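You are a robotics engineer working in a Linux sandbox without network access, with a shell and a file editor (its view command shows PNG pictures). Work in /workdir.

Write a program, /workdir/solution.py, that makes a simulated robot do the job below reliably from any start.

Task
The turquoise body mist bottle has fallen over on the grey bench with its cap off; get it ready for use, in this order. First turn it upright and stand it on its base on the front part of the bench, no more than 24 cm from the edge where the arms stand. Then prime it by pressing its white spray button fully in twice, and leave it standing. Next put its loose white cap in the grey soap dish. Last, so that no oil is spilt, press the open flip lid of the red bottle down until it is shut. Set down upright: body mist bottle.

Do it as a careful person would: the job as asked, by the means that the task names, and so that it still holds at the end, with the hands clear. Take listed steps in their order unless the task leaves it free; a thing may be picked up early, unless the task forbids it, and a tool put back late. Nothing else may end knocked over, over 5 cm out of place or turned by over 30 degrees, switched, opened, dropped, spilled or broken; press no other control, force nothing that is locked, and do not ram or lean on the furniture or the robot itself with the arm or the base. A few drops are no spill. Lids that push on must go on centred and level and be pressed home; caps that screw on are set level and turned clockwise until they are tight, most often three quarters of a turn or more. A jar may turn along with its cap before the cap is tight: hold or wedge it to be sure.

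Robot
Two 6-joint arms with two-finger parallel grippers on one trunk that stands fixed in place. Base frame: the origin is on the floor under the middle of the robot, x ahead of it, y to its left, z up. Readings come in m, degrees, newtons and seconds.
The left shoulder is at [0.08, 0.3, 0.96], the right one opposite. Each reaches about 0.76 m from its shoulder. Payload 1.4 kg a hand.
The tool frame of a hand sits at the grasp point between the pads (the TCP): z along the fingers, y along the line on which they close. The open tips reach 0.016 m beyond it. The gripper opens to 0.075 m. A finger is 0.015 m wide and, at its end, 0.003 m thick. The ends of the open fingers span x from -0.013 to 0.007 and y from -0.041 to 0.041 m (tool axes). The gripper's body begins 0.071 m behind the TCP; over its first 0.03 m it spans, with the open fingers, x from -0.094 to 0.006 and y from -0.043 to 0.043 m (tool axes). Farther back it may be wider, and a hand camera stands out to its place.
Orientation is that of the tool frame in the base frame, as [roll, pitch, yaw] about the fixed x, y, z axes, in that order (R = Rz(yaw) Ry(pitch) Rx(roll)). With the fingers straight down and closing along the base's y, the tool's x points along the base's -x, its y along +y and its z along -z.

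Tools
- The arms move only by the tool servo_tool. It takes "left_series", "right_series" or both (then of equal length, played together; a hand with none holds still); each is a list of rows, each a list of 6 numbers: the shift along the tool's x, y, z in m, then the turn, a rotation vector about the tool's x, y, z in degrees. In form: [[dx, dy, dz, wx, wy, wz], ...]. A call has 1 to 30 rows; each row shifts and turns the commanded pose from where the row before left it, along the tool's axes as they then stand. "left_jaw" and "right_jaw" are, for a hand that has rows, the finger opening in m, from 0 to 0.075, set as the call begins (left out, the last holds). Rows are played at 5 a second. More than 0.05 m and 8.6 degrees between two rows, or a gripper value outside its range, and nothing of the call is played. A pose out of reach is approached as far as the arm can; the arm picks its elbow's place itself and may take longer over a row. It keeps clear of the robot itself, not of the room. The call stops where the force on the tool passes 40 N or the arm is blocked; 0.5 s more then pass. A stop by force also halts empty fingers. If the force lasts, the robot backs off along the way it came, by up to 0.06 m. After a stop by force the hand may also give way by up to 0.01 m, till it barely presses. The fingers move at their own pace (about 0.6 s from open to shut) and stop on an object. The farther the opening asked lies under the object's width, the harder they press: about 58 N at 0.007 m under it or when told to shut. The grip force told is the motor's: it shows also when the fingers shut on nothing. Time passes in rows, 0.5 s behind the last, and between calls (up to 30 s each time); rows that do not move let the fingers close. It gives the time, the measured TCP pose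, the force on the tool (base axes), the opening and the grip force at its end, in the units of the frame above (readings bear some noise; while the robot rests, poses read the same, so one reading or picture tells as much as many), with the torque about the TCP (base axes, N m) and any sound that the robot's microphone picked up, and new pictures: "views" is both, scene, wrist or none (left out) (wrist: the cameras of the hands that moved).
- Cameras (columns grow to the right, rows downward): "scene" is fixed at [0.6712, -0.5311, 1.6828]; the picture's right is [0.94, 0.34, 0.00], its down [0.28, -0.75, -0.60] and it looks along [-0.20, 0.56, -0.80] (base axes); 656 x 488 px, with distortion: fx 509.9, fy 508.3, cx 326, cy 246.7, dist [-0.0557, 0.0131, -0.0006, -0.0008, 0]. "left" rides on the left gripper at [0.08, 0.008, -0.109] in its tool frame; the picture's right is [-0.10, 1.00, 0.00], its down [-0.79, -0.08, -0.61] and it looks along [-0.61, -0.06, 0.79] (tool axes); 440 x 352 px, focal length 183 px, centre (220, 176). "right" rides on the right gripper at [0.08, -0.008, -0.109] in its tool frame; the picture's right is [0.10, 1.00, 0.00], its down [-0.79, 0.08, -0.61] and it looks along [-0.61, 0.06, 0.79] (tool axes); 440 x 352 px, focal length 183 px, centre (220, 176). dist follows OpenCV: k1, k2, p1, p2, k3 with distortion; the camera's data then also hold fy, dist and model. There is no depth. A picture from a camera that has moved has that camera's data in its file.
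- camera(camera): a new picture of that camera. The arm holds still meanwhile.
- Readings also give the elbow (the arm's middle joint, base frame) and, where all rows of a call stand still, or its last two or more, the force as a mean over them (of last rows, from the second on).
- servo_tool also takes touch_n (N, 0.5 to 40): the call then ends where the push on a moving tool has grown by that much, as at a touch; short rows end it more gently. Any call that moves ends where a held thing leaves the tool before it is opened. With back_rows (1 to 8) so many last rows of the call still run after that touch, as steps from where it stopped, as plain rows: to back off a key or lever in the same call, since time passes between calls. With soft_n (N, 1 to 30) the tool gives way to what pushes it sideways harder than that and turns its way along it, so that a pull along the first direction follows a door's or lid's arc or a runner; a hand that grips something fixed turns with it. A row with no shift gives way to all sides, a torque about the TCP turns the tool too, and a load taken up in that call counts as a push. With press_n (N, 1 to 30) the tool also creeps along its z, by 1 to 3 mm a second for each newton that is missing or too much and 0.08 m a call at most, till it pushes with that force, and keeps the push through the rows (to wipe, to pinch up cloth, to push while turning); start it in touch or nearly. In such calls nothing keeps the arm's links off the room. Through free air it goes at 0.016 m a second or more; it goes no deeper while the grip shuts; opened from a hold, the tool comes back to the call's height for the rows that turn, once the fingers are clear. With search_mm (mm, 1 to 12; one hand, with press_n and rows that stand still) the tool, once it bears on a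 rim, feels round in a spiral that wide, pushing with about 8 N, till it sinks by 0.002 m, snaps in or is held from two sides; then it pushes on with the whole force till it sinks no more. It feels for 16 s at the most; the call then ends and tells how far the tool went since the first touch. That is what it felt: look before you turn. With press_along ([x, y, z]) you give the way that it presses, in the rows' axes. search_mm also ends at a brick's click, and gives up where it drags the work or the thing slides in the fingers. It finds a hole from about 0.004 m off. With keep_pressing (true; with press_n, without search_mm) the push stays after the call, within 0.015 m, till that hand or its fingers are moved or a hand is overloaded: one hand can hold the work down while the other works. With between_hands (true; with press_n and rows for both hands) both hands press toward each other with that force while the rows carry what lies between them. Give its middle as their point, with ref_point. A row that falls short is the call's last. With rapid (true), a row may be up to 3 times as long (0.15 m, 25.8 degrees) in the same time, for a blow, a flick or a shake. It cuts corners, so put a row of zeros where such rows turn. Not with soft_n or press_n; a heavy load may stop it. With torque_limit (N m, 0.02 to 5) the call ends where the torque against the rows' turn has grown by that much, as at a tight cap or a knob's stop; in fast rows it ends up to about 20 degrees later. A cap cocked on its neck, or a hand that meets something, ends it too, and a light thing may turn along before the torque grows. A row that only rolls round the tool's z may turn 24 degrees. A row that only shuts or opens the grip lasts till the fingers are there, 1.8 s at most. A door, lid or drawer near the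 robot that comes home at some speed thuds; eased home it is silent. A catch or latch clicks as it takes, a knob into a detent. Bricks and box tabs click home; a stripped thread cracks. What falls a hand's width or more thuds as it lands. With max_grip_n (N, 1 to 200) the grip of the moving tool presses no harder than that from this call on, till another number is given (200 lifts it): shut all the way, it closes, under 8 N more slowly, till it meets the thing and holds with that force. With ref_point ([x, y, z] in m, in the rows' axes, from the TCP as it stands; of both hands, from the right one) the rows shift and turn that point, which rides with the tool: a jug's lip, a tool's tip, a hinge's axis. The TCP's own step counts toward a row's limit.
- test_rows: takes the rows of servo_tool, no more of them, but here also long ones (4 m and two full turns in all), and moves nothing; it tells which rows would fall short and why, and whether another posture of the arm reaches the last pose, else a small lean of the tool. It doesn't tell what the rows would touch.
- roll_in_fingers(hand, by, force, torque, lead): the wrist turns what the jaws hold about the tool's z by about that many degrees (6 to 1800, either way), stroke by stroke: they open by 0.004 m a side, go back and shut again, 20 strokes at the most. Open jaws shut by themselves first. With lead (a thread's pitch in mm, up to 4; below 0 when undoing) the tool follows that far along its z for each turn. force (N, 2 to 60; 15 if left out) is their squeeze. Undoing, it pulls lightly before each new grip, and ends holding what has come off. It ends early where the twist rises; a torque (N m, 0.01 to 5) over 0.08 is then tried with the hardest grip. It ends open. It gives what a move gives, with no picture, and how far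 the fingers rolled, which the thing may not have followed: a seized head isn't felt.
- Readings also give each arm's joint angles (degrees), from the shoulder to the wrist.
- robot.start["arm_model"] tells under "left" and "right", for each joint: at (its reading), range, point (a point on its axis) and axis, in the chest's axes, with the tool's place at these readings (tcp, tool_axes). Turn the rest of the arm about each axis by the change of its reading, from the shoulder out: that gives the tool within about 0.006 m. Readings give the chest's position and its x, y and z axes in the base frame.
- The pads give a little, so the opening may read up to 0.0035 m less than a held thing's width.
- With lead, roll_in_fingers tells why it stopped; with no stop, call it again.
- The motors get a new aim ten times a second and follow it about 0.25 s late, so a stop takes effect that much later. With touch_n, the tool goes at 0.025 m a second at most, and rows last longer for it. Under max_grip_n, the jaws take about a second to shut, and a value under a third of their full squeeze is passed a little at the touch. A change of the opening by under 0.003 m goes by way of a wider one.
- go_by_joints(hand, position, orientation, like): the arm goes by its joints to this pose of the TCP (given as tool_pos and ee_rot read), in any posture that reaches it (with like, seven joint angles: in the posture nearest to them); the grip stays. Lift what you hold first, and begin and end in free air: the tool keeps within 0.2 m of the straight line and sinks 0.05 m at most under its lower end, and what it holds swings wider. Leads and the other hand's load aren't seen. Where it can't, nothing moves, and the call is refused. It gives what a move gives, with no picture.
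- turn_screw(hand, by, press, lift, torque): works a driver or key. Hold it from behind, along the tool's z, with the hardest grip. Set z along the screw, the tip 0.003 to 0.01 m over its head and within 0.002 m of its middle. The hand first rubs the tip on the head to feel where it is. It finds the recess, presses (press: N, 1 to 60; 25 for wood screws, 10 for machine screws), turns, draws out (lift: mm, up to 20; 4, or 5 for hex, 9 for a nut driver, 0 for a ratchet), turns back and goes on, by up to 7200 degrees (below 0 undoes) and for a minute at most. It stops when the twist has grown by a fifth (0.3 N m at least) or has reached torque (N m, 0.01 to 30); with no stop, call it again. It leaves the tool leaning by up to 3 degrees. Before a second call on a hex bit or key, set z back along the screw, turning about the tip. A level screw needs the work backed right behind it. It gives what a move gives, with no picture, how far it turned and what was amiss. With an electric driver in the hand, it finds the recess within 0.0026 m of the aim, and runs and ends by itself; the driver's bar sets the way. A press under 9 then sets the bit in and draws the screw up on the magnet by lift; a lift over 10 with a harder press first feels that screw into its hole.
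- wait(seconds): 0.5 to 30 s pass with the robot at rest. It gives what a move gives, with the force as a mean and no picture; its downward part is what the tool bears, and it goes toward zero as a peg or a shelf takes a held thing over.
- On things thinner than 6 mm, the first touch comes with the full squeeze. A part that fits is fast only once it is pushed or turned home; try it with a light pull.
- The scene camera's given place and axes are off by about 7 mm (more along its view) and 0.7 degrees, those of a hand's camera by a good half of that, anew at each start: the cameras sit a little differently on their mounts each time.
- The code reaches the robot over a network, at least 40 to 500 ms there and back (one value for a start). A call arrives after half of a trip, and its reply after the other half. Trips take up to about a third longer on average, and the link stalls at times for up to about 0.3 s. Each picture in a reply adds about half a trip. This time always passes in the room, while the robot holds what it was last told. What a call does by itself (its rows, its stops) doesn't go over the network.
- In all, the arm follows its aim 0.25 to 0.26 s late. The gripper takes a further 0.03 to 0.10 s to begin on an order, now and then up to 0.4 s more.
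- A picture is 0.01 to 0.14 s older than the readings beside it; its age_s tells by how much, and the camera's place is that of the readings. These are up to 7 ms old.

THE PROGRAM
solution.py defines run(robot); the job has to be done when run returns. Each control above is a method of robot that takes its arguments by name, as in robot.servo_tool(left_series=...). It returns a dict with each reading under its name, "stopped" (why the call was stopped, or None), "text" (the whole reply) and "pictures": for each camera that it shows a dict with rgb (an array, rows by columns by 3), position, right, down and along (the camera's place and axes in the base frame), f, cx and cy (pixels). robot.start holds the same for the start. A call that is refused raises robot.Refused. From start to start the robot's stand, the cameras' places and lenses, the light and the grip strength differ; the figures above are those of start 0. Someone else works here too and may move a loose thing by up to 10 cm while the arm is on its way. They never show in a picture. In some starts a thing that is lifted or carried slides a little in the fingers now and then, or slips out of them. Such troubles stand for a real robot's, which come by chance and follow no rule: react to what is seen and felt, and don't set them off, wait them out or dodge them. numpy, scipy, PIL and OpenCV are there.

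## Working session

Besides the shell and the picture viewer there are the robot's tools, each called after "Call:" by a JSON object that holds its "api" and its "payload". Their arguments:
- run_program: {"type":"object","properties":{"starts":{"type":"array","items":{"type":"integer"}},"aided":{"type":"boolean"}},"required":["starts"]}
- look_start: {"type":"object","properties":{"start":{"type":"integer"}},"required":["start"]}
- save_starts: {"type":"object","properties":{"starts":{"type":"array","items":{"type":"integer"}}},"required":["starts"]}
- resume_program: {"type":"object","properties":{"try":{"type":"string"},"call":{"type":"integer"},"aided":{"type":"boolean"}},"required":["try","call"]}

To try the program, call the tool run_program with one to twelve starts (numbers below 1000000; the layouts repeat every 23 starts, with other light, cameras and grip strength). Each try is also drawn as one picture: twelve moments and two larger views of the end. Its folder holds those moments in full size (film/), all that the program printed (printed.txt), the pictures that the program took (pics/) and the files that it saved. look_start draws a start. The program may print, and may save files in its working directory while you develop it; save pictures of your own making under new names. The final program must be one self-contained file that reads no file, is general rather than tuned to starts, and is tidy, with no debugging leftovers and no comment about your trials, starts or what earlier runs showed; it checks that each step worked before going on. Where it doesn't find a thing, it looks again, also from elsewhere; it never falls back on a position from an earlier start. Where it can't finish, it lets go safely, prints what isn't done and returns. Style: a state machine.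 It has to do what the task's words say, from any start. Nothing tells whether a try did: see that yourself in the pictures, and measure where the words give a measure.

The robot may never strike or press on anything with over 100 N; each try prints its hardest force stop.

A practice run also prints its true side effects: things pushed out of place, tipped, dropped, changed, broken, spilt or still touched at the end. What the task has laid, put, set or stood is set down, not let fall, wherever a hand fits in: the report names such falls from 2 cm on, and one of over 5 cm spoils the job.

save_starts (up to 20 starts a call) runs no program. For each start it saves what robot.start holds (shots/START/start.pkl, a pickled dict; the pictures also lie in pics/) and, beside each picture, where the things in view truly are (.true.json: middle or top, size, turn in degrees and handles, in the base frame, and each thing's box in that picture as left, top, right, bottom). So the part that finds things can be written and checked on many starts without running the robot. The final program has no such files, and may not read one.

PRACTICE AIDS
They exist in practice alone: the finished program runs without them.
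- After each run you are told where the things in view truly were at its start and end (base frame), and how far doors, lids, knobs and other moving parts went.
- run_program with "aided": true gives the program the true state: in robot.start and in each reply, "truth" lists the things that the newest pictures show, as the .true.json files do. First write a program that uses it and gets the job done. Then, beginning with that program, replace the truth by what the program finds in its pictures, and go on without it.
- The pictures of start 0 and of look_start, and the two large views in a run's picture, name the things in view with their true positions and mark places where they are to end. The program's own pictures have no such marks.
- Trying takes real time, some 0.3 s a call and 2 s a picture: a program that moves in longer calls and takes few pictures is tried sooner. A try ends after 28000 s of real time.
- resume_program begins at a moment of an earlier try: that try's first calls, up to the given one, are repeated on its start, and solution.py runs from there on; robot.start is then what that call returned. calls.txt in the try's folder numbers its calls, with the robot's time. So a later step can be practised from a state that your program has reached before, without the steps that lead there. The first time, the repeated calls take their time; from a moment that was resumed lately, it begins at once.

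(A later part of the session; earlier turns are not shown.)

```bash
cd /workdir; wc -l dev/p*.py dev/tail.py; cat dev/mk.sh; cat dev/p0_head.py dev/p1_geo.py dev/p2_view.py
```

```text
   17 dev/p0_head.py
   80 dev/p1_geo.py
  315 dev/p2_view.py
  194 dev/p3_things.py
  269 dev/p4_arm.py
  330 dev/p5_plan.py
  391 dev/p6_job.py
   71 dev/tail.py
 1667 total
#!/bin/bash
cd /workdir/dev
if [ "$1" = final ]; then cat p[0-9]_*.py > ../solution.py; else (cat p[0-9]_*.py; sed "s/ONLY_STEPS/[$1]/" tail.py) > ../solution.py; fi
python3 -c "import ast;ast.parse(open('/workdir/solution.py').read())"
"""Stand the body mist bottle up, prime it, put its cap in the soap dish and shut the oil's lid.

The scene camera finds the things roughly. Each hand then places them against its own fingers by
fitting their outlines in its camera's picture. The arms are soft, so moves are planned in joint
space with the joints' friction allowed for, and pushes are made by leading the joints.
Lengths are in metres and angles in degrees, except for joint angles, which are in radians.
"""
from collections import Counter, namedtuple
from copy import copy
from itertools import product, takewhile

import cv2
import numpy as np
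from scipy.spatial.transform import Rotation

BENCH_Z = 0.85
UP = np.array([0.0, 0.0, 1.0])


# ---------------------------------------------------------------- geometry

class Pose(namedtuple("Pose", "p R")):
    """A place and a rotation matrix."""

    def at(self, points):
        """Points of this frame, seen from outside."""
        return np.asarray(points, float) @ self.R.T + self.p

    def local(self, points):
        """Outside points, seen from this frame."""
        return (np.asarray(points, float) - self.p) @ self.R

    def __matmul__(self, other):
        return Pose(self.at(other.p), self.R @ other.R)

    def inverse(self):
        return Pose(-self.p @ self.R, self.R.T)

    def shifted(self, by):
        return Pose(self.p + by, self.R)


ORIGIN = Pose(np.zeros(3), np.eye(3))


def norm(v):
    return float(np.linalg.norm(v))


def unit(v):
    v = np.asarray(v, float)
    return v / np.maximum(np.linalg.norm(v, axis=-1, keepdims=True), 1e-12)


def rot(vector):
    return Rotation.from_rotvec(vector).as_matrix()


def rotvec(R):
    return Rotation.from_matrix(R).as_rotvec()


def turn_between(a, b):
    """The least rotation that takes direction a to direction b."""
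    axis = np.cross(a, b)
    return rot(unit(axis) * np.arctan2(norm(axis), np.dot(a, b)))


def angle_between(a, b):
    return float(np.degrees(np.arctan2(norm(np.cross(a, b)), np.dot(a, b))))


def azimuth_of(v):
    return float(np.degrees(np.arctan2(v[1], v[0])))


def heading(azimuth):
    return np.array([np.cos(np.radians(azimuth)), np.sin(np.radians(azimuth)), 0.0])


def axes(azimuth, tilt=0.0, roll=0.0):
    """Axes whose z leans from straight up toward the azimuth, rolled about that z."""
    return Rotation.from_euler("ZYZ", [azimuth, tilt, roll], degrees=True).as_matrix()


def tool_axes(azimuth, tilt, roll=0.0):
    """Axes of a hand whose fingers lean from straight down toward the azimuth."""
    return axes(azimuth, 180.0 - tilt, roll)


def grid(*ranges):
    return np.array(list(product(*ranges)), float)


def span(half, step):
    count = int(round(half / step))
    return np.arange(-count, count + 1) * step


# ---------------------------------------------------------------- pictures

class View:
    """A picture with its camera. hidden lists the corners of solids that stand in its way."""

    def __init__(self, picture, frame=None, hidden=()):
        rgb = np.asarray(picture["rgb"], np.float32)
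        self.rgb = cv2.GaussianBlur(rgb, (0, 0), 0.7)
        self.height, self.width = rgb.shape[:2]
        self.frame = frame or camera_frame(picture)
        self.focal = np.array([picture["f"], picture.get("fy", picture["f"])], float)
        self.centre = np.array([picture["cx"], picture["cy"]], float) - 0.5
        self.dist = np.array(picture.get("dist", np.zeros(5)), float)
        self.free = np.zeros((self.height, self.width), np.uint8)
        self.free[3:-3, 3:-3] = 1
        for corners in hidden:
            hull = cv2.convexHull(self.project(corners).round().astype(np.int32))
            cv2.fillConvexPoly(self.free, hull, 0)
            cv2.polylines(self.free, [hull], True, 0, 5)
        self.balance()

    def balance(self):
        """Take the colour cast out, so that the bench looks grey."""
        pixels = self.project(grid(0.7 + span(0.16, 0.02), span(0.5, 0.02), [BENCH_Z]))
        samples = self.colours(pixels)[self.sees(pixels)] + 1
        if len(samples) >= 30:
            cast = np.median(samples / samples.mean(1, keepdims=True), 0)
            self.rgb = self.rgb / np.clip(cast, 0.85, 1.15).astype(np.float32)

    def without(self, balls):
        """The same picture with these balls masked."""
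        other = copy(self)
        other.free = self.free.copy()
        depths = self.frame.local(balls[:, :3])[:, 2]
        for pixel, depth, radius in zip(self.project(balls[:, :3]), depths, balls[:, 3]):
            if depth > radius:
                cv2.circle(other.free, tuple(map(int, pixel)), int(self.focal[0] * radius / depth), 0, -1)
        return other

    def project(self, points):
        local = self.frame.local(points)
        xy = np.clip(local[..., :2] / np.maximum(local[..., 2:], 1e-3), -3.0, 3.0)
        x, y = xy[..., 0], xy[..., 1]
        k1, k2, p1, p2, k3 = self.dist
        r2 = x * x + y * y
        gain = 1 + r2 * (k1 + r2 * (k2 + r2 * k3))
        bent = np.stack([x * gain + 2 * p1 * x * y + p2 * (r2 + 2 * x * x),
                         y * gain + 2 * p2 * x * y + p1 * (r2 + 2 * y * y)], -1)
        return bent * self.focal + self.centre

    def on_level(self, pixels, z):
        """Where the rays through these pixels meet the level z."""
        (fx, fy), (cx, cy) = self.focal, self.centre
        matrix = np.array([[fx, 0, cx], [0, fy, cy], [0, 0, 1]])
        xy = cv2.undistortPoints(np.reshape(pixels, (-1, 1, 2)).astype(float), matrix, self.dist)
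        rays = np.c_[xy.reshape(-1, 2), np.ones(len(xy))] @ self.frame.R.T
        return self.frame.p + rays * (z - self.frame.p[2]) / np.minimum(rays[:, 2:], -1e-3)

    def colours(self, pixels):
        """Colours at an array of pixel positions."""
        flat = np.reshape(pixels, (-1, 2)).astype(np.float32)
        rows = np.resize(flat, (len(flat) // 4096 + 1, min(len(flat), 4096), 2))
        found = cv2.remap(self.rgb, rows, None, cv2.INTER_LINEAR, borderMode=cv2.BORDER_REPLICATE)
        return found.reshape(-1, 3)[:len(flat)].reshape(np.shape(pixels)[:-1] + (3,))

    def sees(self, pixels):
        column = np.clip(np.round(pixels[..., 0]), 0, self.width - 1).astype(int)
        row = np.clip(np.round(pixels[..., 1]), 0, self.height - 1).astype(int)
        return self.free[row, column] > 0

    def blobs(self, test, least):
        """Pixel lists of the patches whose colour passes the test, the largest first."""
        mask = (test(self.rgb) & (self.free > 0)).astype(np.uint8)
        mask = cv2.morphologyEx(mask, cv2.MORPH_CLOSE, np.ones((3, 3), np.uint8))
        count, labels, stats, _ = cv2.connectedComponentsWithStats(mask)
        order = sorted(range(1, count), key=lambda k: -stats[k, cv2.CC_STAT_AREA])
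        return [np.argwhere(labels == k)[:, ::-1] for k in order
                if stats[k, cv2.CC_STAT_AREA] >= least]


def camera_frame(picture):
    R = np.array([picture["right"], picture["down"], picture["along"]], float).T
    return Pose(np.array(picture["position"], float), Rotation.from_matrix(R).as_matrix())


def channels(rgb):
    return np.moveaxis(rgb, -1, 0)


def is_teal(rgb):
    r, g, b = channels(rgb)
    return (np.minimum(g, b) > 1.3 * r + 8) & (b < 1.5 * g) & (g < 1.35 * b)


def is_red(rgb):
    r, g, b = channels(rgb)
    return r > 2.0 * np.maximum(g, b) + 10


def is_pink(rgb):
    r, g, b = channels(rgb)
    return (r > 1.07 * g) & (r < 1.5 * g) & (b > 0.9 * g) & stands_out(rgb)


def is_clutter(rgb):
    """Strong yellows and greens, which none of the job's things has."""
    r, g, b = channels(rgb)
    return ((g > 1.7 * b + 15) & (g > 0.55 * r)) | (g > 1.3 * np.maximum(r, b) + 8)


def is_white(rgb):
    r, g, b = channels(rgb)
    near_clutter = cv2.dilate(is_clutter(rgb).astype(np.uint8), np.ones((15, 15), np.uint8)) > 0
    return ((np.abs(r - g) < 0.08 * g) & (b > 0.97 * g) & (b < 1.3 * g) & stands_out(rgb)
            & ~near_clutter)


def stands_out(rgb):
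    """Where a picture is brighter than the surroundings."""
    level = np.clip(rgb.mean(-1), 0, 255).astype(np.uint8)
    return level > 1.2 * cv2.medianBlur(level, 61)


def edge_strength(kind, inner, outer):
    """How clearly the step from the inner to the outer colour is an edge of this kind."""
    r, g, b = channels(inner - outer)
    if kind == "teal":
        return np.maximum((g + b) / 2 - r, 0) / 8
    if kind == "red":
        return np.maximum(r - g, 0) / 12
    if kind == "pink":
        return np.maximum(r - g, 0) / 5
    level = (inner + outer).mean(-1) / 2 + 20
    if kind == "dark":
        return np.maximum(-(r + g + b) / 3, 0) / (0.1 * level)
    if kind == "light":
        return np.maximum(b, 0) / (0.08 * level)
    return np.sqrt((r * r + g * g + b * b) / 3) / (0.08 * level)


# ---------------------------------------------------------------- outlines

Outline = namedtuple("Outline", "points normals kinds")


class Loft:
    """A convex solid along z, given by rings of (height, half width[, half depth]).

    kind names the edge that its outline makes. ends tells how each end looks: "same" as the
    wall, "other" (a change of colour), "hidden" (no edge there), or a kind of edge of its own.
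    """

    def __init__(self, rings, kind, ends=("same", "same"), power=2.0, pose=ORIGIN, step=0.004):
        rings = np.array([(ring[0], ring[1], ring[-1]) for ring in rings])
        z = np.linspace(rings[0, 0], rings[-1, 0], max(2, round(np.ptp(rings[:, 0]) / step) + 1))
        width, depth = (np.interp(z, rings[:, 0], rings[:, k]) for k in (1, 2))
        angle = np.linspace(0, 2 * np.pi, 48, endpoint=False)
        c, s = np.cos(angle), np.sin(angle)
        radius = (np.abs(c) ** power + np.abs(s) ** power) ** (-1 / power)
        mesh = np.stack([np.outer(width, c * radius), np.outer(depth, s * radius),
                         np.outer(z, np.ones(48))], -1)
        self.mesh = pose.at(mesh)
        self.round = unit(np.roll(self.mesh, -1, 1) - np.roll(self.mesh, 1, 1))
        self.along = unit(np.gradient(self.mesh, axis=0))
        self.normal = unit(np.cross(self.round, self.along))
        self.axis, self.kind, self.ends = pose.R[:, 2], kind, ends
        self.corners = self.mesh.reshape(-1, 3)
        self.middle = self.corners.mean(0)

    def hides(self, other, eye):
        """Whether the other part's edges are lost where this part lies behind or before them."""
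        if "pink" in (self.kind, other.kind):
            return False
        return other.kind == "red" or norm(self.middle - eye) < norm(other.middle - eye)

    def edges(self, eye):
        """Groups of (points, tangents, outward directions, kind) on the outline from the eye."""
        facing = np.sum(self.normal * (eye - self.mesh), -1)
        ring, k = np.nonzero((facing > 0) != (np.roll(facing, -1, 1) > 0))
        after = (k + 1) % facing.shape[1]
        share = (facing[ring, k] / (facing[ring, k] - facing[ring, after]))[:, None]
        points, normals = (a[ring, k] * (1 - share) + a[ring, after] * share
                           for a in (self.mesh, self.normal))
        groups = [(points, np.cross(normals, eye - points), normals, self.kind)]
        for end, sign, look in zip((0, -1), (-1, 1), self.ends):
            if look == "hidden":
                continue
            points, tangents, front = self.mesh[end], self.round[end], facing[end] > 0
            radial = unit(points - points.mean(0))
            lengthwise = sign * self.along[end]
            open_to_eye = sign * self.axis @ (eye - points.mean(0)) > 0
            if not open_to_eye or look == "other":
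                groups.append((points[front], tangents[front], lengthwise[front], self.kind))
            elif look == "same":
                groups.append((points[~front], tangents[~front], radial[~front], self.kind))
            else:
                groups.append((points, tangents, radial, look))
        return groups


def covered(hull_pixels, pixels, margin=1.0):
    """Which pixels lie inside the hull of the others by more than the margin."""
    hull = cv2.convexHull(hull_pixels.astype(np.float32))[:, 0]
    inward = unit(np.roll(hull, -1, 0) - hull)[:, ::-1] * [-1, 1]
    return (pixels @ inward.T - np.sum(hull * inward, 1)).min(1) > margin


def picture_normals(view, points, tangents, outward):
    pixels = view.project(points)
    along = unit(view.project(points + 1e-4 * unit(tangents)) - pixels)
    normals = along[:, ::-1] * [1, -1]
    out = view.project(points + 1e-4 * outward) - pixels
    return normals * np.where(np.sum(normals * out, 1) < 0, -1, 1)[:, None]


def outline(view, parts, pose):
    """The visible outline of a thing: its points in its own frame and their picture normals."""
    eye = pose.local(view.frame.p)
    points, normals, kinds = [], [], []
    for part in parts:
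        groups = part.edges(eye)
        own, tangents, outward = (np.concatenate([g[k] for g in groups]) for k in range(3))
        keep = np.ones(len(own), bool)
        for other in parts:
            if other is not part and other.hides(part, eye):
                keep &= ~covered(view.project(pose.at(other.corners)), view.project(pose.at(own)))
        points.append(own[keep])
        normals.append(picture_normals(view, pose.at(own), tangents @ pose.R.T,
                                       outward @ pose.R.T)[keep])
        kinds.append(np.concatenate([np.full(len(g[0]), g[3], "U5") for g in groups])[keep])
    return Outline(*map(np.concatenate, (points, normals, kinds)))


def response(view, line, pixels, width=1.0):
    """Edge strengths at pixels shaped (any, outline points, 2); zero where nothing is seen."""
    inner = view.colours(pixels - width * line.normals)
    outer = view.colours(pixels + width * line.normals)
    strength = np.zeros(pixels.shape[:-1])
    for kind in set(line.kinds):
        own = line.kinds == kind
        strength[:, own] = edge_strength(kind, inner[:, own], outer[:, own])
    return strength * view.sees(pixels)


def clarity(strength):
    return strength ** 2 / (1 + strength ** 2)


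def best_shifts(view, parts, pose, shifts, count=1, width=2.0, apart=0.01):
    """Of the shifted poses, those whose outline lies best on edges, with their scores."""
    line = outline(view, parts, pose)
    line = Outline(*(a[::max(1, len(line.points) // 70)] for a in line))
    if not len(line.points):
        return []
    scores = np.concatenate([
        clarity(response(view, line, view.project(pose.at(line.points) + some[:, None]), width)
                / width).mean(1)
        for some in np.array_split(shifts, len(shifts) // 2000 + 1)])
    found = []
    for _ in range(count):
        k = int(np.argmax(scores))
        found.append((scores[k], pose.shifted(shifts[k])))
        scores[np.linalg.norm(shifts - shifts[k], axis=1) < apart] = 0
    return found


def match_edges(view, line, pixels, reach):
    """For each outline point the offset along its normal to the best edge, and that edge's weight."""
    offsets = span(reach, 0.5)
    strength = response(view, line, pixels + offsets[:, None, None] * line.normals)
    before, here, after = strength[:-2], strength[1:-1], strength[2:]
    peaks = np.where((here >= before) & (here > after), here, 0)
    k = np.argmax(np.sqrt(peaks) * np.exp(-(offsets[1:-1, None] / reach) ** 2), 0)
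    before, here, after, peak = (a[k, np.arange(len(k))] for a in (before, here, after, peaks))
    fraction = 0.5 * (after - before) / np.maximum(2 * here - before - after, 1e-6)
    return offsets[1:-1][k] + 0.5 * np.clip(fraction, -1, 1), clarity(peak)


Fit = namedtuple("Fit", "pose support seen")


def fit(view, parts, pose, leeway, pivot=(0, 0, 0), frame=np.eye(3), reaches=(6, 5, 4, 3, 2.5, 2.5)):
    """Refine a pose on the picture's edges.

    leeway is how far it may be expected to shift along, and turn about, the frame's axes; it
    turns about the pivot. support is the share of its visible outline that lies on edges, and
    seen is the share of its outline that is visible.
    """
    scale = np.r_[leeway[:3], np.radians(leeway[3:])]
    centre = pose.at(pivot)

    def moved(x):
        turn = rot(frame @ (scale * x)[3:])
        return Pose(centre + frame @ (scale * x)[:3] + turn @ (pose.p - centre), turn @ pose.R)

    x = np.zeros(6)
    for reach in reaches:
        line = outline(view, parts, moved(x))
        if len(line.points) < 8:
            return Fit(pose, 0.0, 0.0)
        pixels = view.project(moved(x).at(line.points))
        offsets, weights = match_edges(view, line, pixels, reach)
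        slopes = np.stack([np.sum((view.project(moved(x + 0.01 * e).at(line.points)) - pixels)
                                  * line.normals, 1) / 0.01 for e in np.eye(6)], 1)
        step = np.zeros(6)
        for _ in range(5):
            misses = offsets - slopes @ step
            weighted = slopes.T * weights / (1 + (4 * misses / reach) ** 2) ** 2
            step = np.linalg.solve(weighted @ slopes + np.eye(6), weighted @ offsets - x)
        x = x + step
    seen = view.sees(pixels)
    agree = weights * np.exp(-0.5 * (offsets - slopes @ step) ** 2)
    return Fit(moved(x), float(agree[seen].sum() / max(seen.sum(), 1)), float(seen.mean()))
```

```bash
cd /workdir; cat dev/p3_things.py
```

```text
# ---------------------------------------------------------------- the things

MIST_RADIUS, MIST_HEIGHT = 0.0225, 0.181
CAP_RADIUS, CAP_HEIGHT = 0.0162, 0.049
SOAP_TOP = 0.016
HINGE = np.array([0.0, 0.016, 0.164])
LID_THICKNESS = 0.0116

MIST_NECK = [Loft([(0.140, 0.0125), (0.1605, 0.0125)], "any", ("hidden", "same"), step=0.002),
             Loft([(0.168, 0.008), (MIST_HEIGHT, 0.008)], "any", step=0.002)]
MIST_PARTS = [Loft([(0.0072, MIST_RADIUS), (0.130, MIST_RADIUS)], "teal", ("other", "other")),
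              *MIST_NECK]
# Seen along its length, as it is in the hand, the label shows no colour.
MIST_HELD = [Loft([(0.001, MIST_RADIUS), (0.135, MIST_RADIUS)], "any", step=0.008), *MIST_NECK]
CAP_RINGS = [(0.0, CAP_RADIUS), (CAP_HEIGHT, CAP_RADIUS)]
SOAP = Loft([(0.012, 0.0307, 0.0176), (0.014, 0.0307, 0.0176)], "pink", power=2.7)
DISH_PARTS = [Loft([(0.002, 0.0493, 0.0331), (0.024, 0.0622, 0.0452)], "any", ("hidden", "any"), 4.8),
              SOAP]
OIL_BODY = Loft([(0.001, 0.0234, 0.0137), (0.04, 0.0272, 0.0172), (0.09, 0.0289, 0.0179),
                 (0.12, 0.0301, 0.0179), (0.138, 0.0284, 0.0173), (0.153, 0.0239, 0.0143),
                 (0.163, 0.0234, 0.0125)], "red", power=3.1)


def oil_parts(opening):
    """The red bottle with its lid open by this angle."""
    lid = Pose(HINGE, rot([-np.radians(opening), 0, 0])) @ ORIGIN.shifted([0, -HINGE[1], 0])
    rings = [(0.0, 0.0229, 0.015), (LID_THICKNESS, 0.0229, 0.015)]
    return [OIL_BODY, Loft(rings, "red", power=2.6, pose=lid)]


# A way to rest: the parts seen, the thing's height over the bench and its tilt, the azimuths
# worth trying, and the point of the thing on which the patch of its colour is centred.
Stance = namedtuple("Stance", "parts lift tilt azimuths marker")
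# radius and height bound the thing and balls fill it; slack is how far its patch of colour may
# lie from its marker; a sighting with less merit than sure is not believed.
Thing = namedtuple("Thing", "name colour stances radius height balls slack sure")
Sighting = namedtuple("Sighting", "thing stance pose support seen")

MIST = Thing(
    "body mist bottle", is_teal,
    [Stance(MIST_PARTS, 0.0, 0, [0], (0, 0, 0.07)),
     Stance(MIST_PARTS, MIST_RADIUS, 90, range(0, 360, 12), (0, 0, 0.07))],
    MIST_RADIUS, MIST_HEIGHT,
    np.r_[grid([0], [0], np.linspace(0.02, 0.12, 6), [0.024]),
          [(0, 0, 0.15, 0.014), (0, 0, 0.172, 0.01)]], 0.04, 0.58)
CAP = Thing(
    "cap", is_white,
    [Stance([Loft(CAP_RINGS, "any", ("same", "light"), step=0.003)], 0.0, 0, [0], (0, 0, 0.045)),
     Stance([Loft(CAP_RINGS, "light", step=0.003)], CAP_RADIUS, 90, range(0, 180, 20), (0, 0, 0.025))],
    CAP_RADIUS, CAP_HEIGHT, grid([0], [0], (0.015, 0.034), [0.018]), 0.018, 0.55)
DISH = Thing(
    "soap dish", is_pink, [Stance(DISH_PARTS, 0.0, 0, range(0, 180, 12), (0, 0, 0.014))],
    0.07, 0.024, grid(span(0.051, 0.017), span(0.034, 0.017), [0.012], [0.013]), 0.025, 0.5)
OIL = Thing(
    "red bottle", is_red,
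    [Stance(oil_parts(opening), 0.0, 0, range(0, 360 if opening else 180, 20), (0, 0, 0.095))
     for opening in (0, 30, 60)],
    0.032, 0.2, grid((-0.012, 0.012), [0], np.linspace(0.02, 0.18, 8), [0.021]), 0.04, 0.5)


def placed(balls, pose):
    return np.c_[pose.at(balls[:, :3]), balls[:, 3]]


def in_work_area(p):
    return 0.4 < p[0] < 1.0 and abs(p[1]) < 0.65


def middle_of(sighting):
    return sighting.pose.at([0, 0, sighting.thing.height / 2])


def refine(view, thing, stance, pose, loose):
    """Fit a thing near a pose. With loose its height and tilt may be off too, as a hand sees it."""
    level, lean = (0.012, 3.0) if loose else (0.003, 0.7)
    symmetric = len(stance.azimuths) == 1
    leeway = (0.015, 0.015, level, lean, lean, 0.1 if symmetric else 10.0)
    found = fit(view, stance.parts, pose, leeway, pivot=(0, 0, thing.height / 2))
    return Sighting(thing, stance, *found)


def merit(sighting):
    """The support of a sighting, less where much of the thing is out of sight."""
    return sighting.support * min(1.0, 0.3 + sighting.seen)


def search(view, thing, loose=False):
    """Sightings of a thing at the patches of its colour, the best first."""
    sightings = []
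    for blob in view.blobs(thing.colour, 20)[:30]:
        guesses = []
        for stance in thing.stances:
            for azimuth in stance.azimuths:
                pose = Pose(np.zeros(3), axes(azimuth, stance.tilt))
                marker = pose.at(stance.marker)
                spot = view.on_level(blob.mean(0), BENCH_Z + stance.lift + marker[2])[0]
                scale = view.focal[0] / norm(spot - view.frame.p)
                share = len(blob) / (2 * thing.radius * thing.height * scale ** 2)
                if in_work_area(spot) and 0.08 < share < 2.0:
                    steps = span(thing.slack, max(0.003, 2.0 / scale))
                    guesses += [(score, stance, moved) for score, moved in best_shifts(
                        view, stance.parts, pose.shifted(spot - marker), grid(steps, steps, [0]))]
        guesses.sort(key=lambda guess: -guess[0])
        for _, stance, pose in guesses[:4]:
            sighting = refine(view, thing, stance, pose, loose)
            corners = np.concatenate([part.corners for part in stance.parts])
            explained = covered(view.project(sighting.pose.at(corners)), blob, -2.0).mean()
            sightings.append(sighting._replace(support=sighting.support * (0.5 + 0.5 * explained)))
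    return sorted(sightings, key=merit, reverse=True)


def find_edge(view):
    """The x of the bench's front edge: the last long straight edge before its bare top."""
    xs, ys = np.arange(0.34, 0.7, 0.002), span(0.55, 0.01)
    scores = np.zeros(len(xs))
    for slant in span(0.06, 0.005):
        points = grid(xs, ys, [BENCH_Z]).reshape(len(xs), len(ys), 3)
        points[..., 0] += slant * points[..., 1]
        inner, outer = (view.project(points + [x, 0, 0]) for x in (0.004, -0.004))
        clear = clarity(edge_strength("any", view.colours(inner), view.colours(outer)))
        seen = view.sees(inner)
        scores = np.maximum(scores, (clear * seen).sum(1) / np.maximum(seen.sum(1), len(ys) / 3))
    peaks = np.nonzero((scores >= np.roll(scores, 1)) & (scores >= np.roll(scores, -1))
                       & (scores > 0.8 * scores.max()) & (scores > 0.45))[0]
    return float(xs[peaks[-1]]) if len(peaks) else None


def is_upright(sighting):
    return sighting.stance.tilt == 0


def levelled(sighting):
    """The sighting's pose with the tilt that its stance gives it."""
    R, tilt = sighting.pose.R, sighting.stance.tilt
    want = axes(azimuth_of(R[:, 2]), tilt)[:, 2]
    middle = np.array([0, 0, sighting.thing.height / 2])
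    R = turn_between(R[:, 2], want) @ R
    return Pose(middle_of(sighting) - R @ middle, R)


def track(view, sighting, reach):
    """A new sighting from a hand's camera, within reach of an earlier one."""
    thing, stance = sighting.thing, sighting.stance
    pose, middle = levelled(sighting), middle_of(sighting)
    sight = turn_between(UP, unit(middle - view.frame.p))
    steps = span(reach, 2.2 * norm(middle - view.frame.p) / view.focal[0])
    shifts = grid(steps, steps, span(0.75 * reach, 0.006)) @ sight.T
    guesses = []
    for turn in [0] if len(stance.azimuths) == 1 else [0, -5, 5]:
        turned = Pose(middle + axes(turn) @ (pose.p - middle), axes(turn) @ pose.R)
        guesses += best_shifts(view, stance.parts, turned, shifts, count=3)
    guesses.sort(key=lambda guess: -guess[0])
    sightings = [refine(view, thing, stance, guess, True) for _, guess in guesses[:5]]
    return max(sightings + [refine(view, thing, stance, pose, True)], key=merit)


def track_held(view, sighting, tool):
    """A new sighting of a thing that may have slid or swung between the pads."""
    parts, guesses = MIST_HELD if sighting.thing is MIST else sighting.stance.parts, []
    shifts = grid(span(0.03, 0.002), [0], span(0.03, 0.002)) @ tool.R.T
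    for turn in np.radians(span(24, 6)):
        swing = rot(turn * tool.R[:, 1])
        swung = Pose(tool.p + swing @ (sighting.pose.p - tool.p), swing @ sighting.pose.R)
        guesses += best_shifts(view, parts, swung, shifts)
    guesses.sort(key=lambda guess: -guess[0])
    fits = [fit(view, parts, pose, (0.006, 0.001, 0.006, 1.0, 5.0, 1.0), pose.local(tool.p), tool.R)
            for pose in [sighting.pose] + [pose for _, pose in guesses[:3]]]
    best = max(fits[1:], key=lambda found: found.support)
    return Sighting(*sighting[:2], *(best if best.support > fits[0].support + 0.08 else fits[0]))


def soap_top(view, dish):
    """The middle of the soap's top, which need not lie in the middle of the dish."""
    rough = best_shifts(view, [SOAP], dish.pose, grid(span(0.02, 0.002), span(0.02, 0.002), [0]))
    found = fit(view, [SOAP], rough[0][1] if rough else dish.pose, (0.004, 0.004, 0.0003, 0.1, 0.1, 10))
    return (found.pose if found.support > 0.4 else dish.pose).at([0, 0, SOAP_TOP])


def lid_opening(view, bottle):
    """By how many degrees the red bottle's lid is open, and the bottle's pose that goes with it."""
    fits = {opening: fit(view, oil_parts(opening), bottle.pose, (0.004,) * 3 + (1.5, 1.5, 4.0), HINGE)
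            for opening in range(0, 91, 10)}
    opening = max(fits, key=lambda opening: fits[opening].support)
    return opening, fits[opening].pose


def hinge_seen(view, pose):
    """Where the red bottle's hinge is, should the bottle have leant over from this pose."""
    leans = [pose @ Pose(np.zeros(3), rot([lean, 0, 0])) for lean in np.radians(span(6, 1.5))]
    fits = [fit(view, [OIL_BODY], lean, (0.001,) * 3 + (1.0, 0.5, 1.0), frame=pose.R, reaches=(4, 3, 2.5))
            for lean in leans]
    return max(fits, key=lambda found: found.support).pose.at(HINGE)
```

```bash
cd /workdir; cat dev/p4_arm.py
```

```text
# ---------------------------------------------------------------- the arms

JOINTS = [0, 1, 3, 4, 5, 6]
STIFFNESS = np.array([80.0, 80.0, 80.0, 10.0, 10.0, 10.0])     # N m per radian
FRICTION = np.radians([0.18, 0.56, 0.34, 0.35, 0.38, 0.32])     # lead that keeps a joint going
RUN_UP = np.radians([0.35, 0.45, 0.55, 0.7, 0.7, 0.7])          # least turn that a joint makes truly
WIDE_OPEN = 0.075
FINGERTIP = np.array([0.0065, 0.0, 0.016])                      # the shut tips' lower corner
UNDERSIDE = np.array([0.0065, 0.0, 0.001])                      # where they are laid on a lid

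# Balls that fill a hand, as x, y, z and radius in its tool frame; a finger's y starts at its pad.
FINGER_BALLS = np.array([
    (0.004, 0.002, 0.013, 0.003), (-0.005, 0.002, 0.012, 0.003), (0.003, 0.003, 0.002, 0.004),
    (-0.011, 0.003, 0.003, 0.004), (0.002, 0.004, -0.012, 0.005), (-0.02, 0.004, -0.012, 0.005),
    (-0.002, 0.008, -0.03, 0.009), (-0.027, 0.008, -0.03, 0.009), (-0.009, 0.014, -0.052, 0.016),
    (-0.038, 0.014, -0.052, 0.016)])
PALM_BALLS = np.array([(x, y, -0.095, 0.03) for x in (-0.02, -0.068) for y in (-0.025, 0.025)]
                      + [(-0.044, 0, -0.14, 0.045), (0.04, 0, -0.125, 0.015),
                         (0.08, 0, -0.118, 0.018)])


class Setback(Exception):
    """A step has not gone as planned."""


class Fingers:
    """The outline of the open fingers, as their own camera sees it."""

    INNER = [(0.0041, 0.0136), (-0.0036, 0.014), (-0.0101, 0.008), (-0.0236, -0.0095),
             (-0.034, -0.0275)]
    OUTER = [(0.0004, 0.0149), (0.0027, 0.0138), (0.0074, -0.0122), (0.0148, -0.0296),
             (0.0199, -0.042)]

    def __init__(self, gap):
        self.groups = []
        shares = np.linspace(0.1, 0.9, 5)[:, None]
        for side in (-1, 1):
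            inner = np.array([(x, side * gap / 2, z) for x, z in self.INNER])
            outer = np.array([(0.006, side * (gap / 2 + y), z) for y, z in self.OUTER])
            for corners, outward in ((inner, (-1.0, 0.0, 1.0)), (outer, (0.0, side, 0.6))):
                self.groups += [(a + shares * (b - a), np.tile(b - a, (5, 1)),
                                 np.tile(outward, (5, 1)), "dark")
                                for a, b in zip(corners, corners[1:])]

    def edges(self, _eye):
        return self.groups


def finger_balls(gap):
    one = FINGER_BALLS + [0, gap / 2, 0, 0]
    return np.r_[one, one * [1, -1, 1, 1]]


def turn_about(axis, a, b):
    """The angle about an axis that takes a to b, in radians."""
    return np.arctan2(axis @ np.cross(a, b), a @ b - (a @ axis) * (b @ axis))


class Chain:
    """The kinematics of one arm: a swing, three pitch joints, a yaw and a roll."""

    def __init__(self, start, side):
        model = start["arm_model"][side]
        chest = Pose(np.array(start["chest position"], float), np.array(start["chest axes"], float).T)
        tool = Rotation.from_matrix(np.transpose(model["tool_axes"])).as_matrix()
        self.zero = np.radians(model["at"])[JOINTS]
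        self.low, self.high = np.radians(model["range"])[JOINTS].T
        self.axis = unit(np.array(model["axis"])[JOINTS] @ chest.R.T)
        self.point = chest.at(np.array(model["point"])[JOINTS])
        self.tool = chest @ Pose(np.array(model["tcp"], float), tool)
        self.wrist = self.point[5] + self.axis[5] * (self.axis[5] @ (self.point[4] - self.point[5]))

    def frames(self, q):
        """The tool's pose, and each joint's axis and a point on it."""
        motion, joint_axes, points = ORIGIN, [], []
        for axis, point, turn in zip(self.axis, self.point, rot(self.axis * (q - self.zero)[:, None])):
            joint_axes.append(motion.R @ axis)
            points.append(motion.at(point))
            motion = motion @ Pose(point - turn @ point, turn)
        return motion @ self.tool, np.array(joint_axes), np.array(points)

    def pose(self, q):
        return self.frames(q)[0]

    def angles(self, pose):
        """The joint angles for a tool pose; the arm is stretched where that is out of reach."""
        axis, point, normal = self.axis, self.point, self.axis[1]
        motion = pose @ self.tool.inverse()
        wrist = motion.at(self.wrist) - point[0]
        swing = turn_about(axis[0], self.wrist - point[0], wrist)
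        back = rot(-swing * axis[0])
        R, wrist = back @ motion.R, point[0] + back @ wrist
        pointing = R @ axis[5]
        ahead, across = unit(axis[5] - normal * (normal @ axis[5])), np.clip(pointing @ normal, -1, 1)
        yaw = turn_about(axis[4], axis[5], across * normal + np.sqrt(1 - across ** 2) * ahead)
        pitch = turn_about(normal, ahead, pointing)
        pitched = rot(pitch * normal)
        roll = turn_about(axis[5], axis[4], (pitched @ rot(yaw * axis[4])).T @ R @ axis[4])
        upper, fore = point[2] - point[1], point[3] - point[2]
        reach = wrist - pitched @ (self.wrist - point[3]) - point[1]
        cosine = (reach @ reach - upper @ upper - fore @ fore) / (2 * norm(upper) * norm(fore))
        elbow = np.arccos(np.clip(cosine, -1, 1)) - turn_about(normal, upper, fore)
        shoulder = turn_about(normal, upper + rot(elbow * normal) @ fore, reach)
        q = self.zero + [swing, shoulder, elbow, pitch - shoulder - elbow, yaw, roll]
        return (q + np.pi) % (2 * np.pi) - np.pi

    def margin(self, q):
        """How many degrees a posture keeps from the joints' limits and from a stretched elbow."""
        upper, fore = np.diff(self.point[1:4], axis=0)
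        bend = turn_about(self.axis[1], upper, fore) + q[2] - self.zero[2]
        return float(np.degrees(min(np.min(q - self.low), np.min(self.high - q), bend - 0.2)))

    def lead(self, q, force):
        """By how much the joints must be led to push down with a force at the fingertips."""
        tool, joint_axes, points = self.frames(q)
        return np.cross(joint_axes, tool.at(FINGERTIP) - points) @ (-force * UP) / STIFFNESS

    def balls(self, q, gap):
        """Balls that fill the hand and the arm, as rows of x, y, z and radius."""
        tool, _, points = self.frames(q)
        links = np.r_[np.linspace(points[1], points[2], 5), np.linspace(points[2], points[3], 5)[1:],
                      points[4:]]
        return np.r_[placed(np.r_[finger_balls(gap), PALM_BALLS], tool),
                     np.c_[links, np.full(len(links), 0.042)]]

    def bend(self, start, end):
        """Postures on the straight way between two, in joint space."""
        move = self.pose(start).inverse() @ self.pose(end)
        count = max(np.degrees(np.abs(end - start)).max() / 4.5, norm(move.p) / 0.025,
                    np.degrees(norm(rotvec(move.R))) / 6.0, 1.0)
        return list(np.linspace(start, end, int(np.ceil(count)) + 1)[1:])

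    def line(self, start, end, step=0.012):
        """Postures that take the tool straight from one pose to another."""
        turn = rotvec(end.R @ start.R.T)
        count = int(np.ceil(max(norm(end.p - start.p) / step, np.degrees(norm(turn)) / 3.0, 1.0)))
        return [self.angles(Pose(start.p + share * (end.p - start.p), rot(share * turn) @ start.R))
                for share in np.arange(1, count + 1) / count]


class Arm:
    """One arm: its readings, its commanded posture and its camera."""

    def __init__(self, robot, side):
        self.robot, self.side = robot, side
        self.chain = Chain(robot.start, side)
        self.read(robot.start)
        self.goal = self.aim = self.q
        self.bias = np.zeros(6)
        self.clicks = 0
        self.mount = self.find_mount(robot.start["pictures"][side])

    def read(self, reply):
        turn = Rotation.from_euler("xyz", reply[self.side + "_ee_rot"], degrees=True)
        self.pose = Pose(np.array(reply[self.side + "_tool_pos"], float), turn.as_matrix())
        self.q = self.chain.angles(self.pose)
        self.gap = reply[self.side + "_finger_gap"]

    def find_mount(self, picture):
        """The camera's pose in the tool frame, set right by where it sees the fingers."""
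        given = self.pose.inverse() @ camera_frame(picture)
        view, fingers = View(picture, given), [Fingers(self.gap)]
        shifts = grid(span(0.012, 0.0015), span(0.012, 0.0015), span(0.015, 0.003)) @ given.R.T
        _, rough = best_shifts(view, fingers, ORIGIN, shifts)[0]
        found = fit(view, fingers, rough, (0.004,) * 3 + (0.01, 0.01, 0.3), frame=given.R)
        return found.pose.inverse() @ given if found.support > 0.5 else given

    def view(self):
        """A new picture from the hand's camera, with the gripper masked."""
        picture = self.robot.camera(camera=self.side)["pictures"][self.side]
        finger = np.array([(0.007, 0, 0.018), (-0.013, 0, 0.018), (0.007, 0.004, 0.018),
                           (0.007, 0.03, -0.06), (0.007, 0, -0.07), (-0.06, 0, -0.07),
                           (-0.06, 0.03, -0.07)]) + [0, self.gap / 2, 0]
        palm = grid((0.008, -0.09), (-0.06, 0.06), (-0.058, -0.14))
        hidden = [self.pose.at(corners) for corners in (finger, finger * [1, -1, 1], palm)]
        return View(picture, self.pose @ self.mount, hidden)

    def azimuth_to(self, point):
        return azimuth_of(point - self.chain.point[0])

    def play(self, aims, jaw=None, **options):
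        """Command these joint angles, about one a row, and wait for the arm to come to rest."""
        if jaw is not None:
            options[self.side + "_jaw"] = jaw
        aims = [q for a, b in zip([self.aim, *aims], aims) for q in self.chain.bend(a, b)]
        for first in range(0, len(aims), 30):
            batch = aims[first:first + 30]
            poses = [self.chain.pose(q) for q in [self.aim] + batch]
            rows = [np.r_[a.local(b.p), np.degrees(rotvec(a.R.T @ b.R))].tolist()
                    for a, b in zip(poses, poses[1:])]
            reply = self.robot.servo_tool(**{self.side + "_series": rows}, **options)
            self.read(reply)
            self.clicks += "click" in str(reply.get("heard"))
            self.aim = batch[-1]
            if reply["stopped"]:
                self.goal = self.aim = self.q
                raise Setback(f"the {self.side} arm was stopped: {reply['stopped']}")

    def follow(self, path, free=True, **options):
        """Go through these postures, each joint led by its friction and its standing error.

        The way ends gently. In free air the standing error is learnt from where it ends.
        """
        path = [self.goal, *path]
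        path[-1:] = [path[-1] + share * (path[-2] - path[-1]) for share in (0.5, 0.25, 0.1, 0.0)]
        drag = np.clip(self.aim - self.q - self.bias, -FRICTION, FRICTION)
        one_way, aims = np.zeros(6), []
        for q, step in zip(path[1:], np.diff(path, axis=0)):
            drag = np.clip(drag + 8 * step, -FRICTION, FRICTION)
            one_way = np.where(step * one_way < 0, step, one_way + step)
            aims.append(q + self.bias + drag)
        self.goal = path[-1]
        self.play(aims + aims[-1:], **options)
        if free:
            miss, lead = norm(self.pose.p - self.chain.pose(self.goal).p), self.aim - self.q
            if miss > 0.035:
                self.follow([self.q], free=False)
                raise Setback(f"the {self.side} arm was held back")
            learnt = np.where(np.abs(one_way) > 0.7 * RUN_UP, lead - drag,
                              np.clip(self.bias, lead - FRICTION, lead + FRICTION))
            self.bias = self.bias + (learnt - self.bias) * (0.55 if miss < 0.006 else 0.9)

    def settle(self, pose, onward, within=0.0015):
        """Come to a pose again from a little behind it, while it is missed by too much."""
        q = self.chain.angles(pose)
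        way = q - self.chain.angles(pose.shifted(-0.005 * onward))
        way = np.where(way < 0, -1, 1) * np.maximum(np.abs(way), RUN_UP)
        for attempt in range(3):
            if norm(self.pose.p - pose.p) < within * (1 + attempt / 4):
                break
            self.follow([q - share * way for share in (1.0, 1.0, 1.0, 0.85, 0.7, 0.55, 0.4, 0.0)])

    def glide(self, pose, step=0.012, **options):
        """Go straight to a pose."""
        path = self.chain.line(self.chain.pose(self.goal), pose, step)
        if min(map(self.chain.margin, path)) < min(-3.0, self.chain.margin(self.q)):
            raise Setback(f"the {self.side} arm cannot reach that far")
        self.follow(path, **options)

    def trace(self, poses):
        """Go through these poses, in touch with something."""
        self.follow([self.chain.angles(pose) for pose in poses], free=False)

    def draw_back(self, shift):
        """Shift the hand by as much of this as is within reach."""
        least = min(1.0, self.chain.margin(self.q))
        path = list(takewhile(lambda q: self.chain.margin(q) >= least,
                              self.chain.line(self.pose, self.pose.shifted(shift), 0.008)))
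        if path:
            self.follow(path)

    def grip(self, jaw, force=200):
        """Set the fingers while the arm holds still."""
        self.play([self.aim] * 6, jaw, max_grip_n=force)

    def lower(self, most, step):
        """Go down in short steps until the hand stays behind; tell whether it did."""
        start = self.pose
        for depth in np.arange(step, most, step):
            self.glide(start.shifted(-depth * UP), free=False)
            if self.pose.p[2] - (start.p[2] - depth) > 1.3 * step:
                return True
        return False

    def push(self, rest, forces):
        """Lead the joints beyond the aim at rest, so that the fingertips push with these forces."""
        self.play([rest + self.chain.lead(rest, force) for force in [*forces, forces[-1]]])
```

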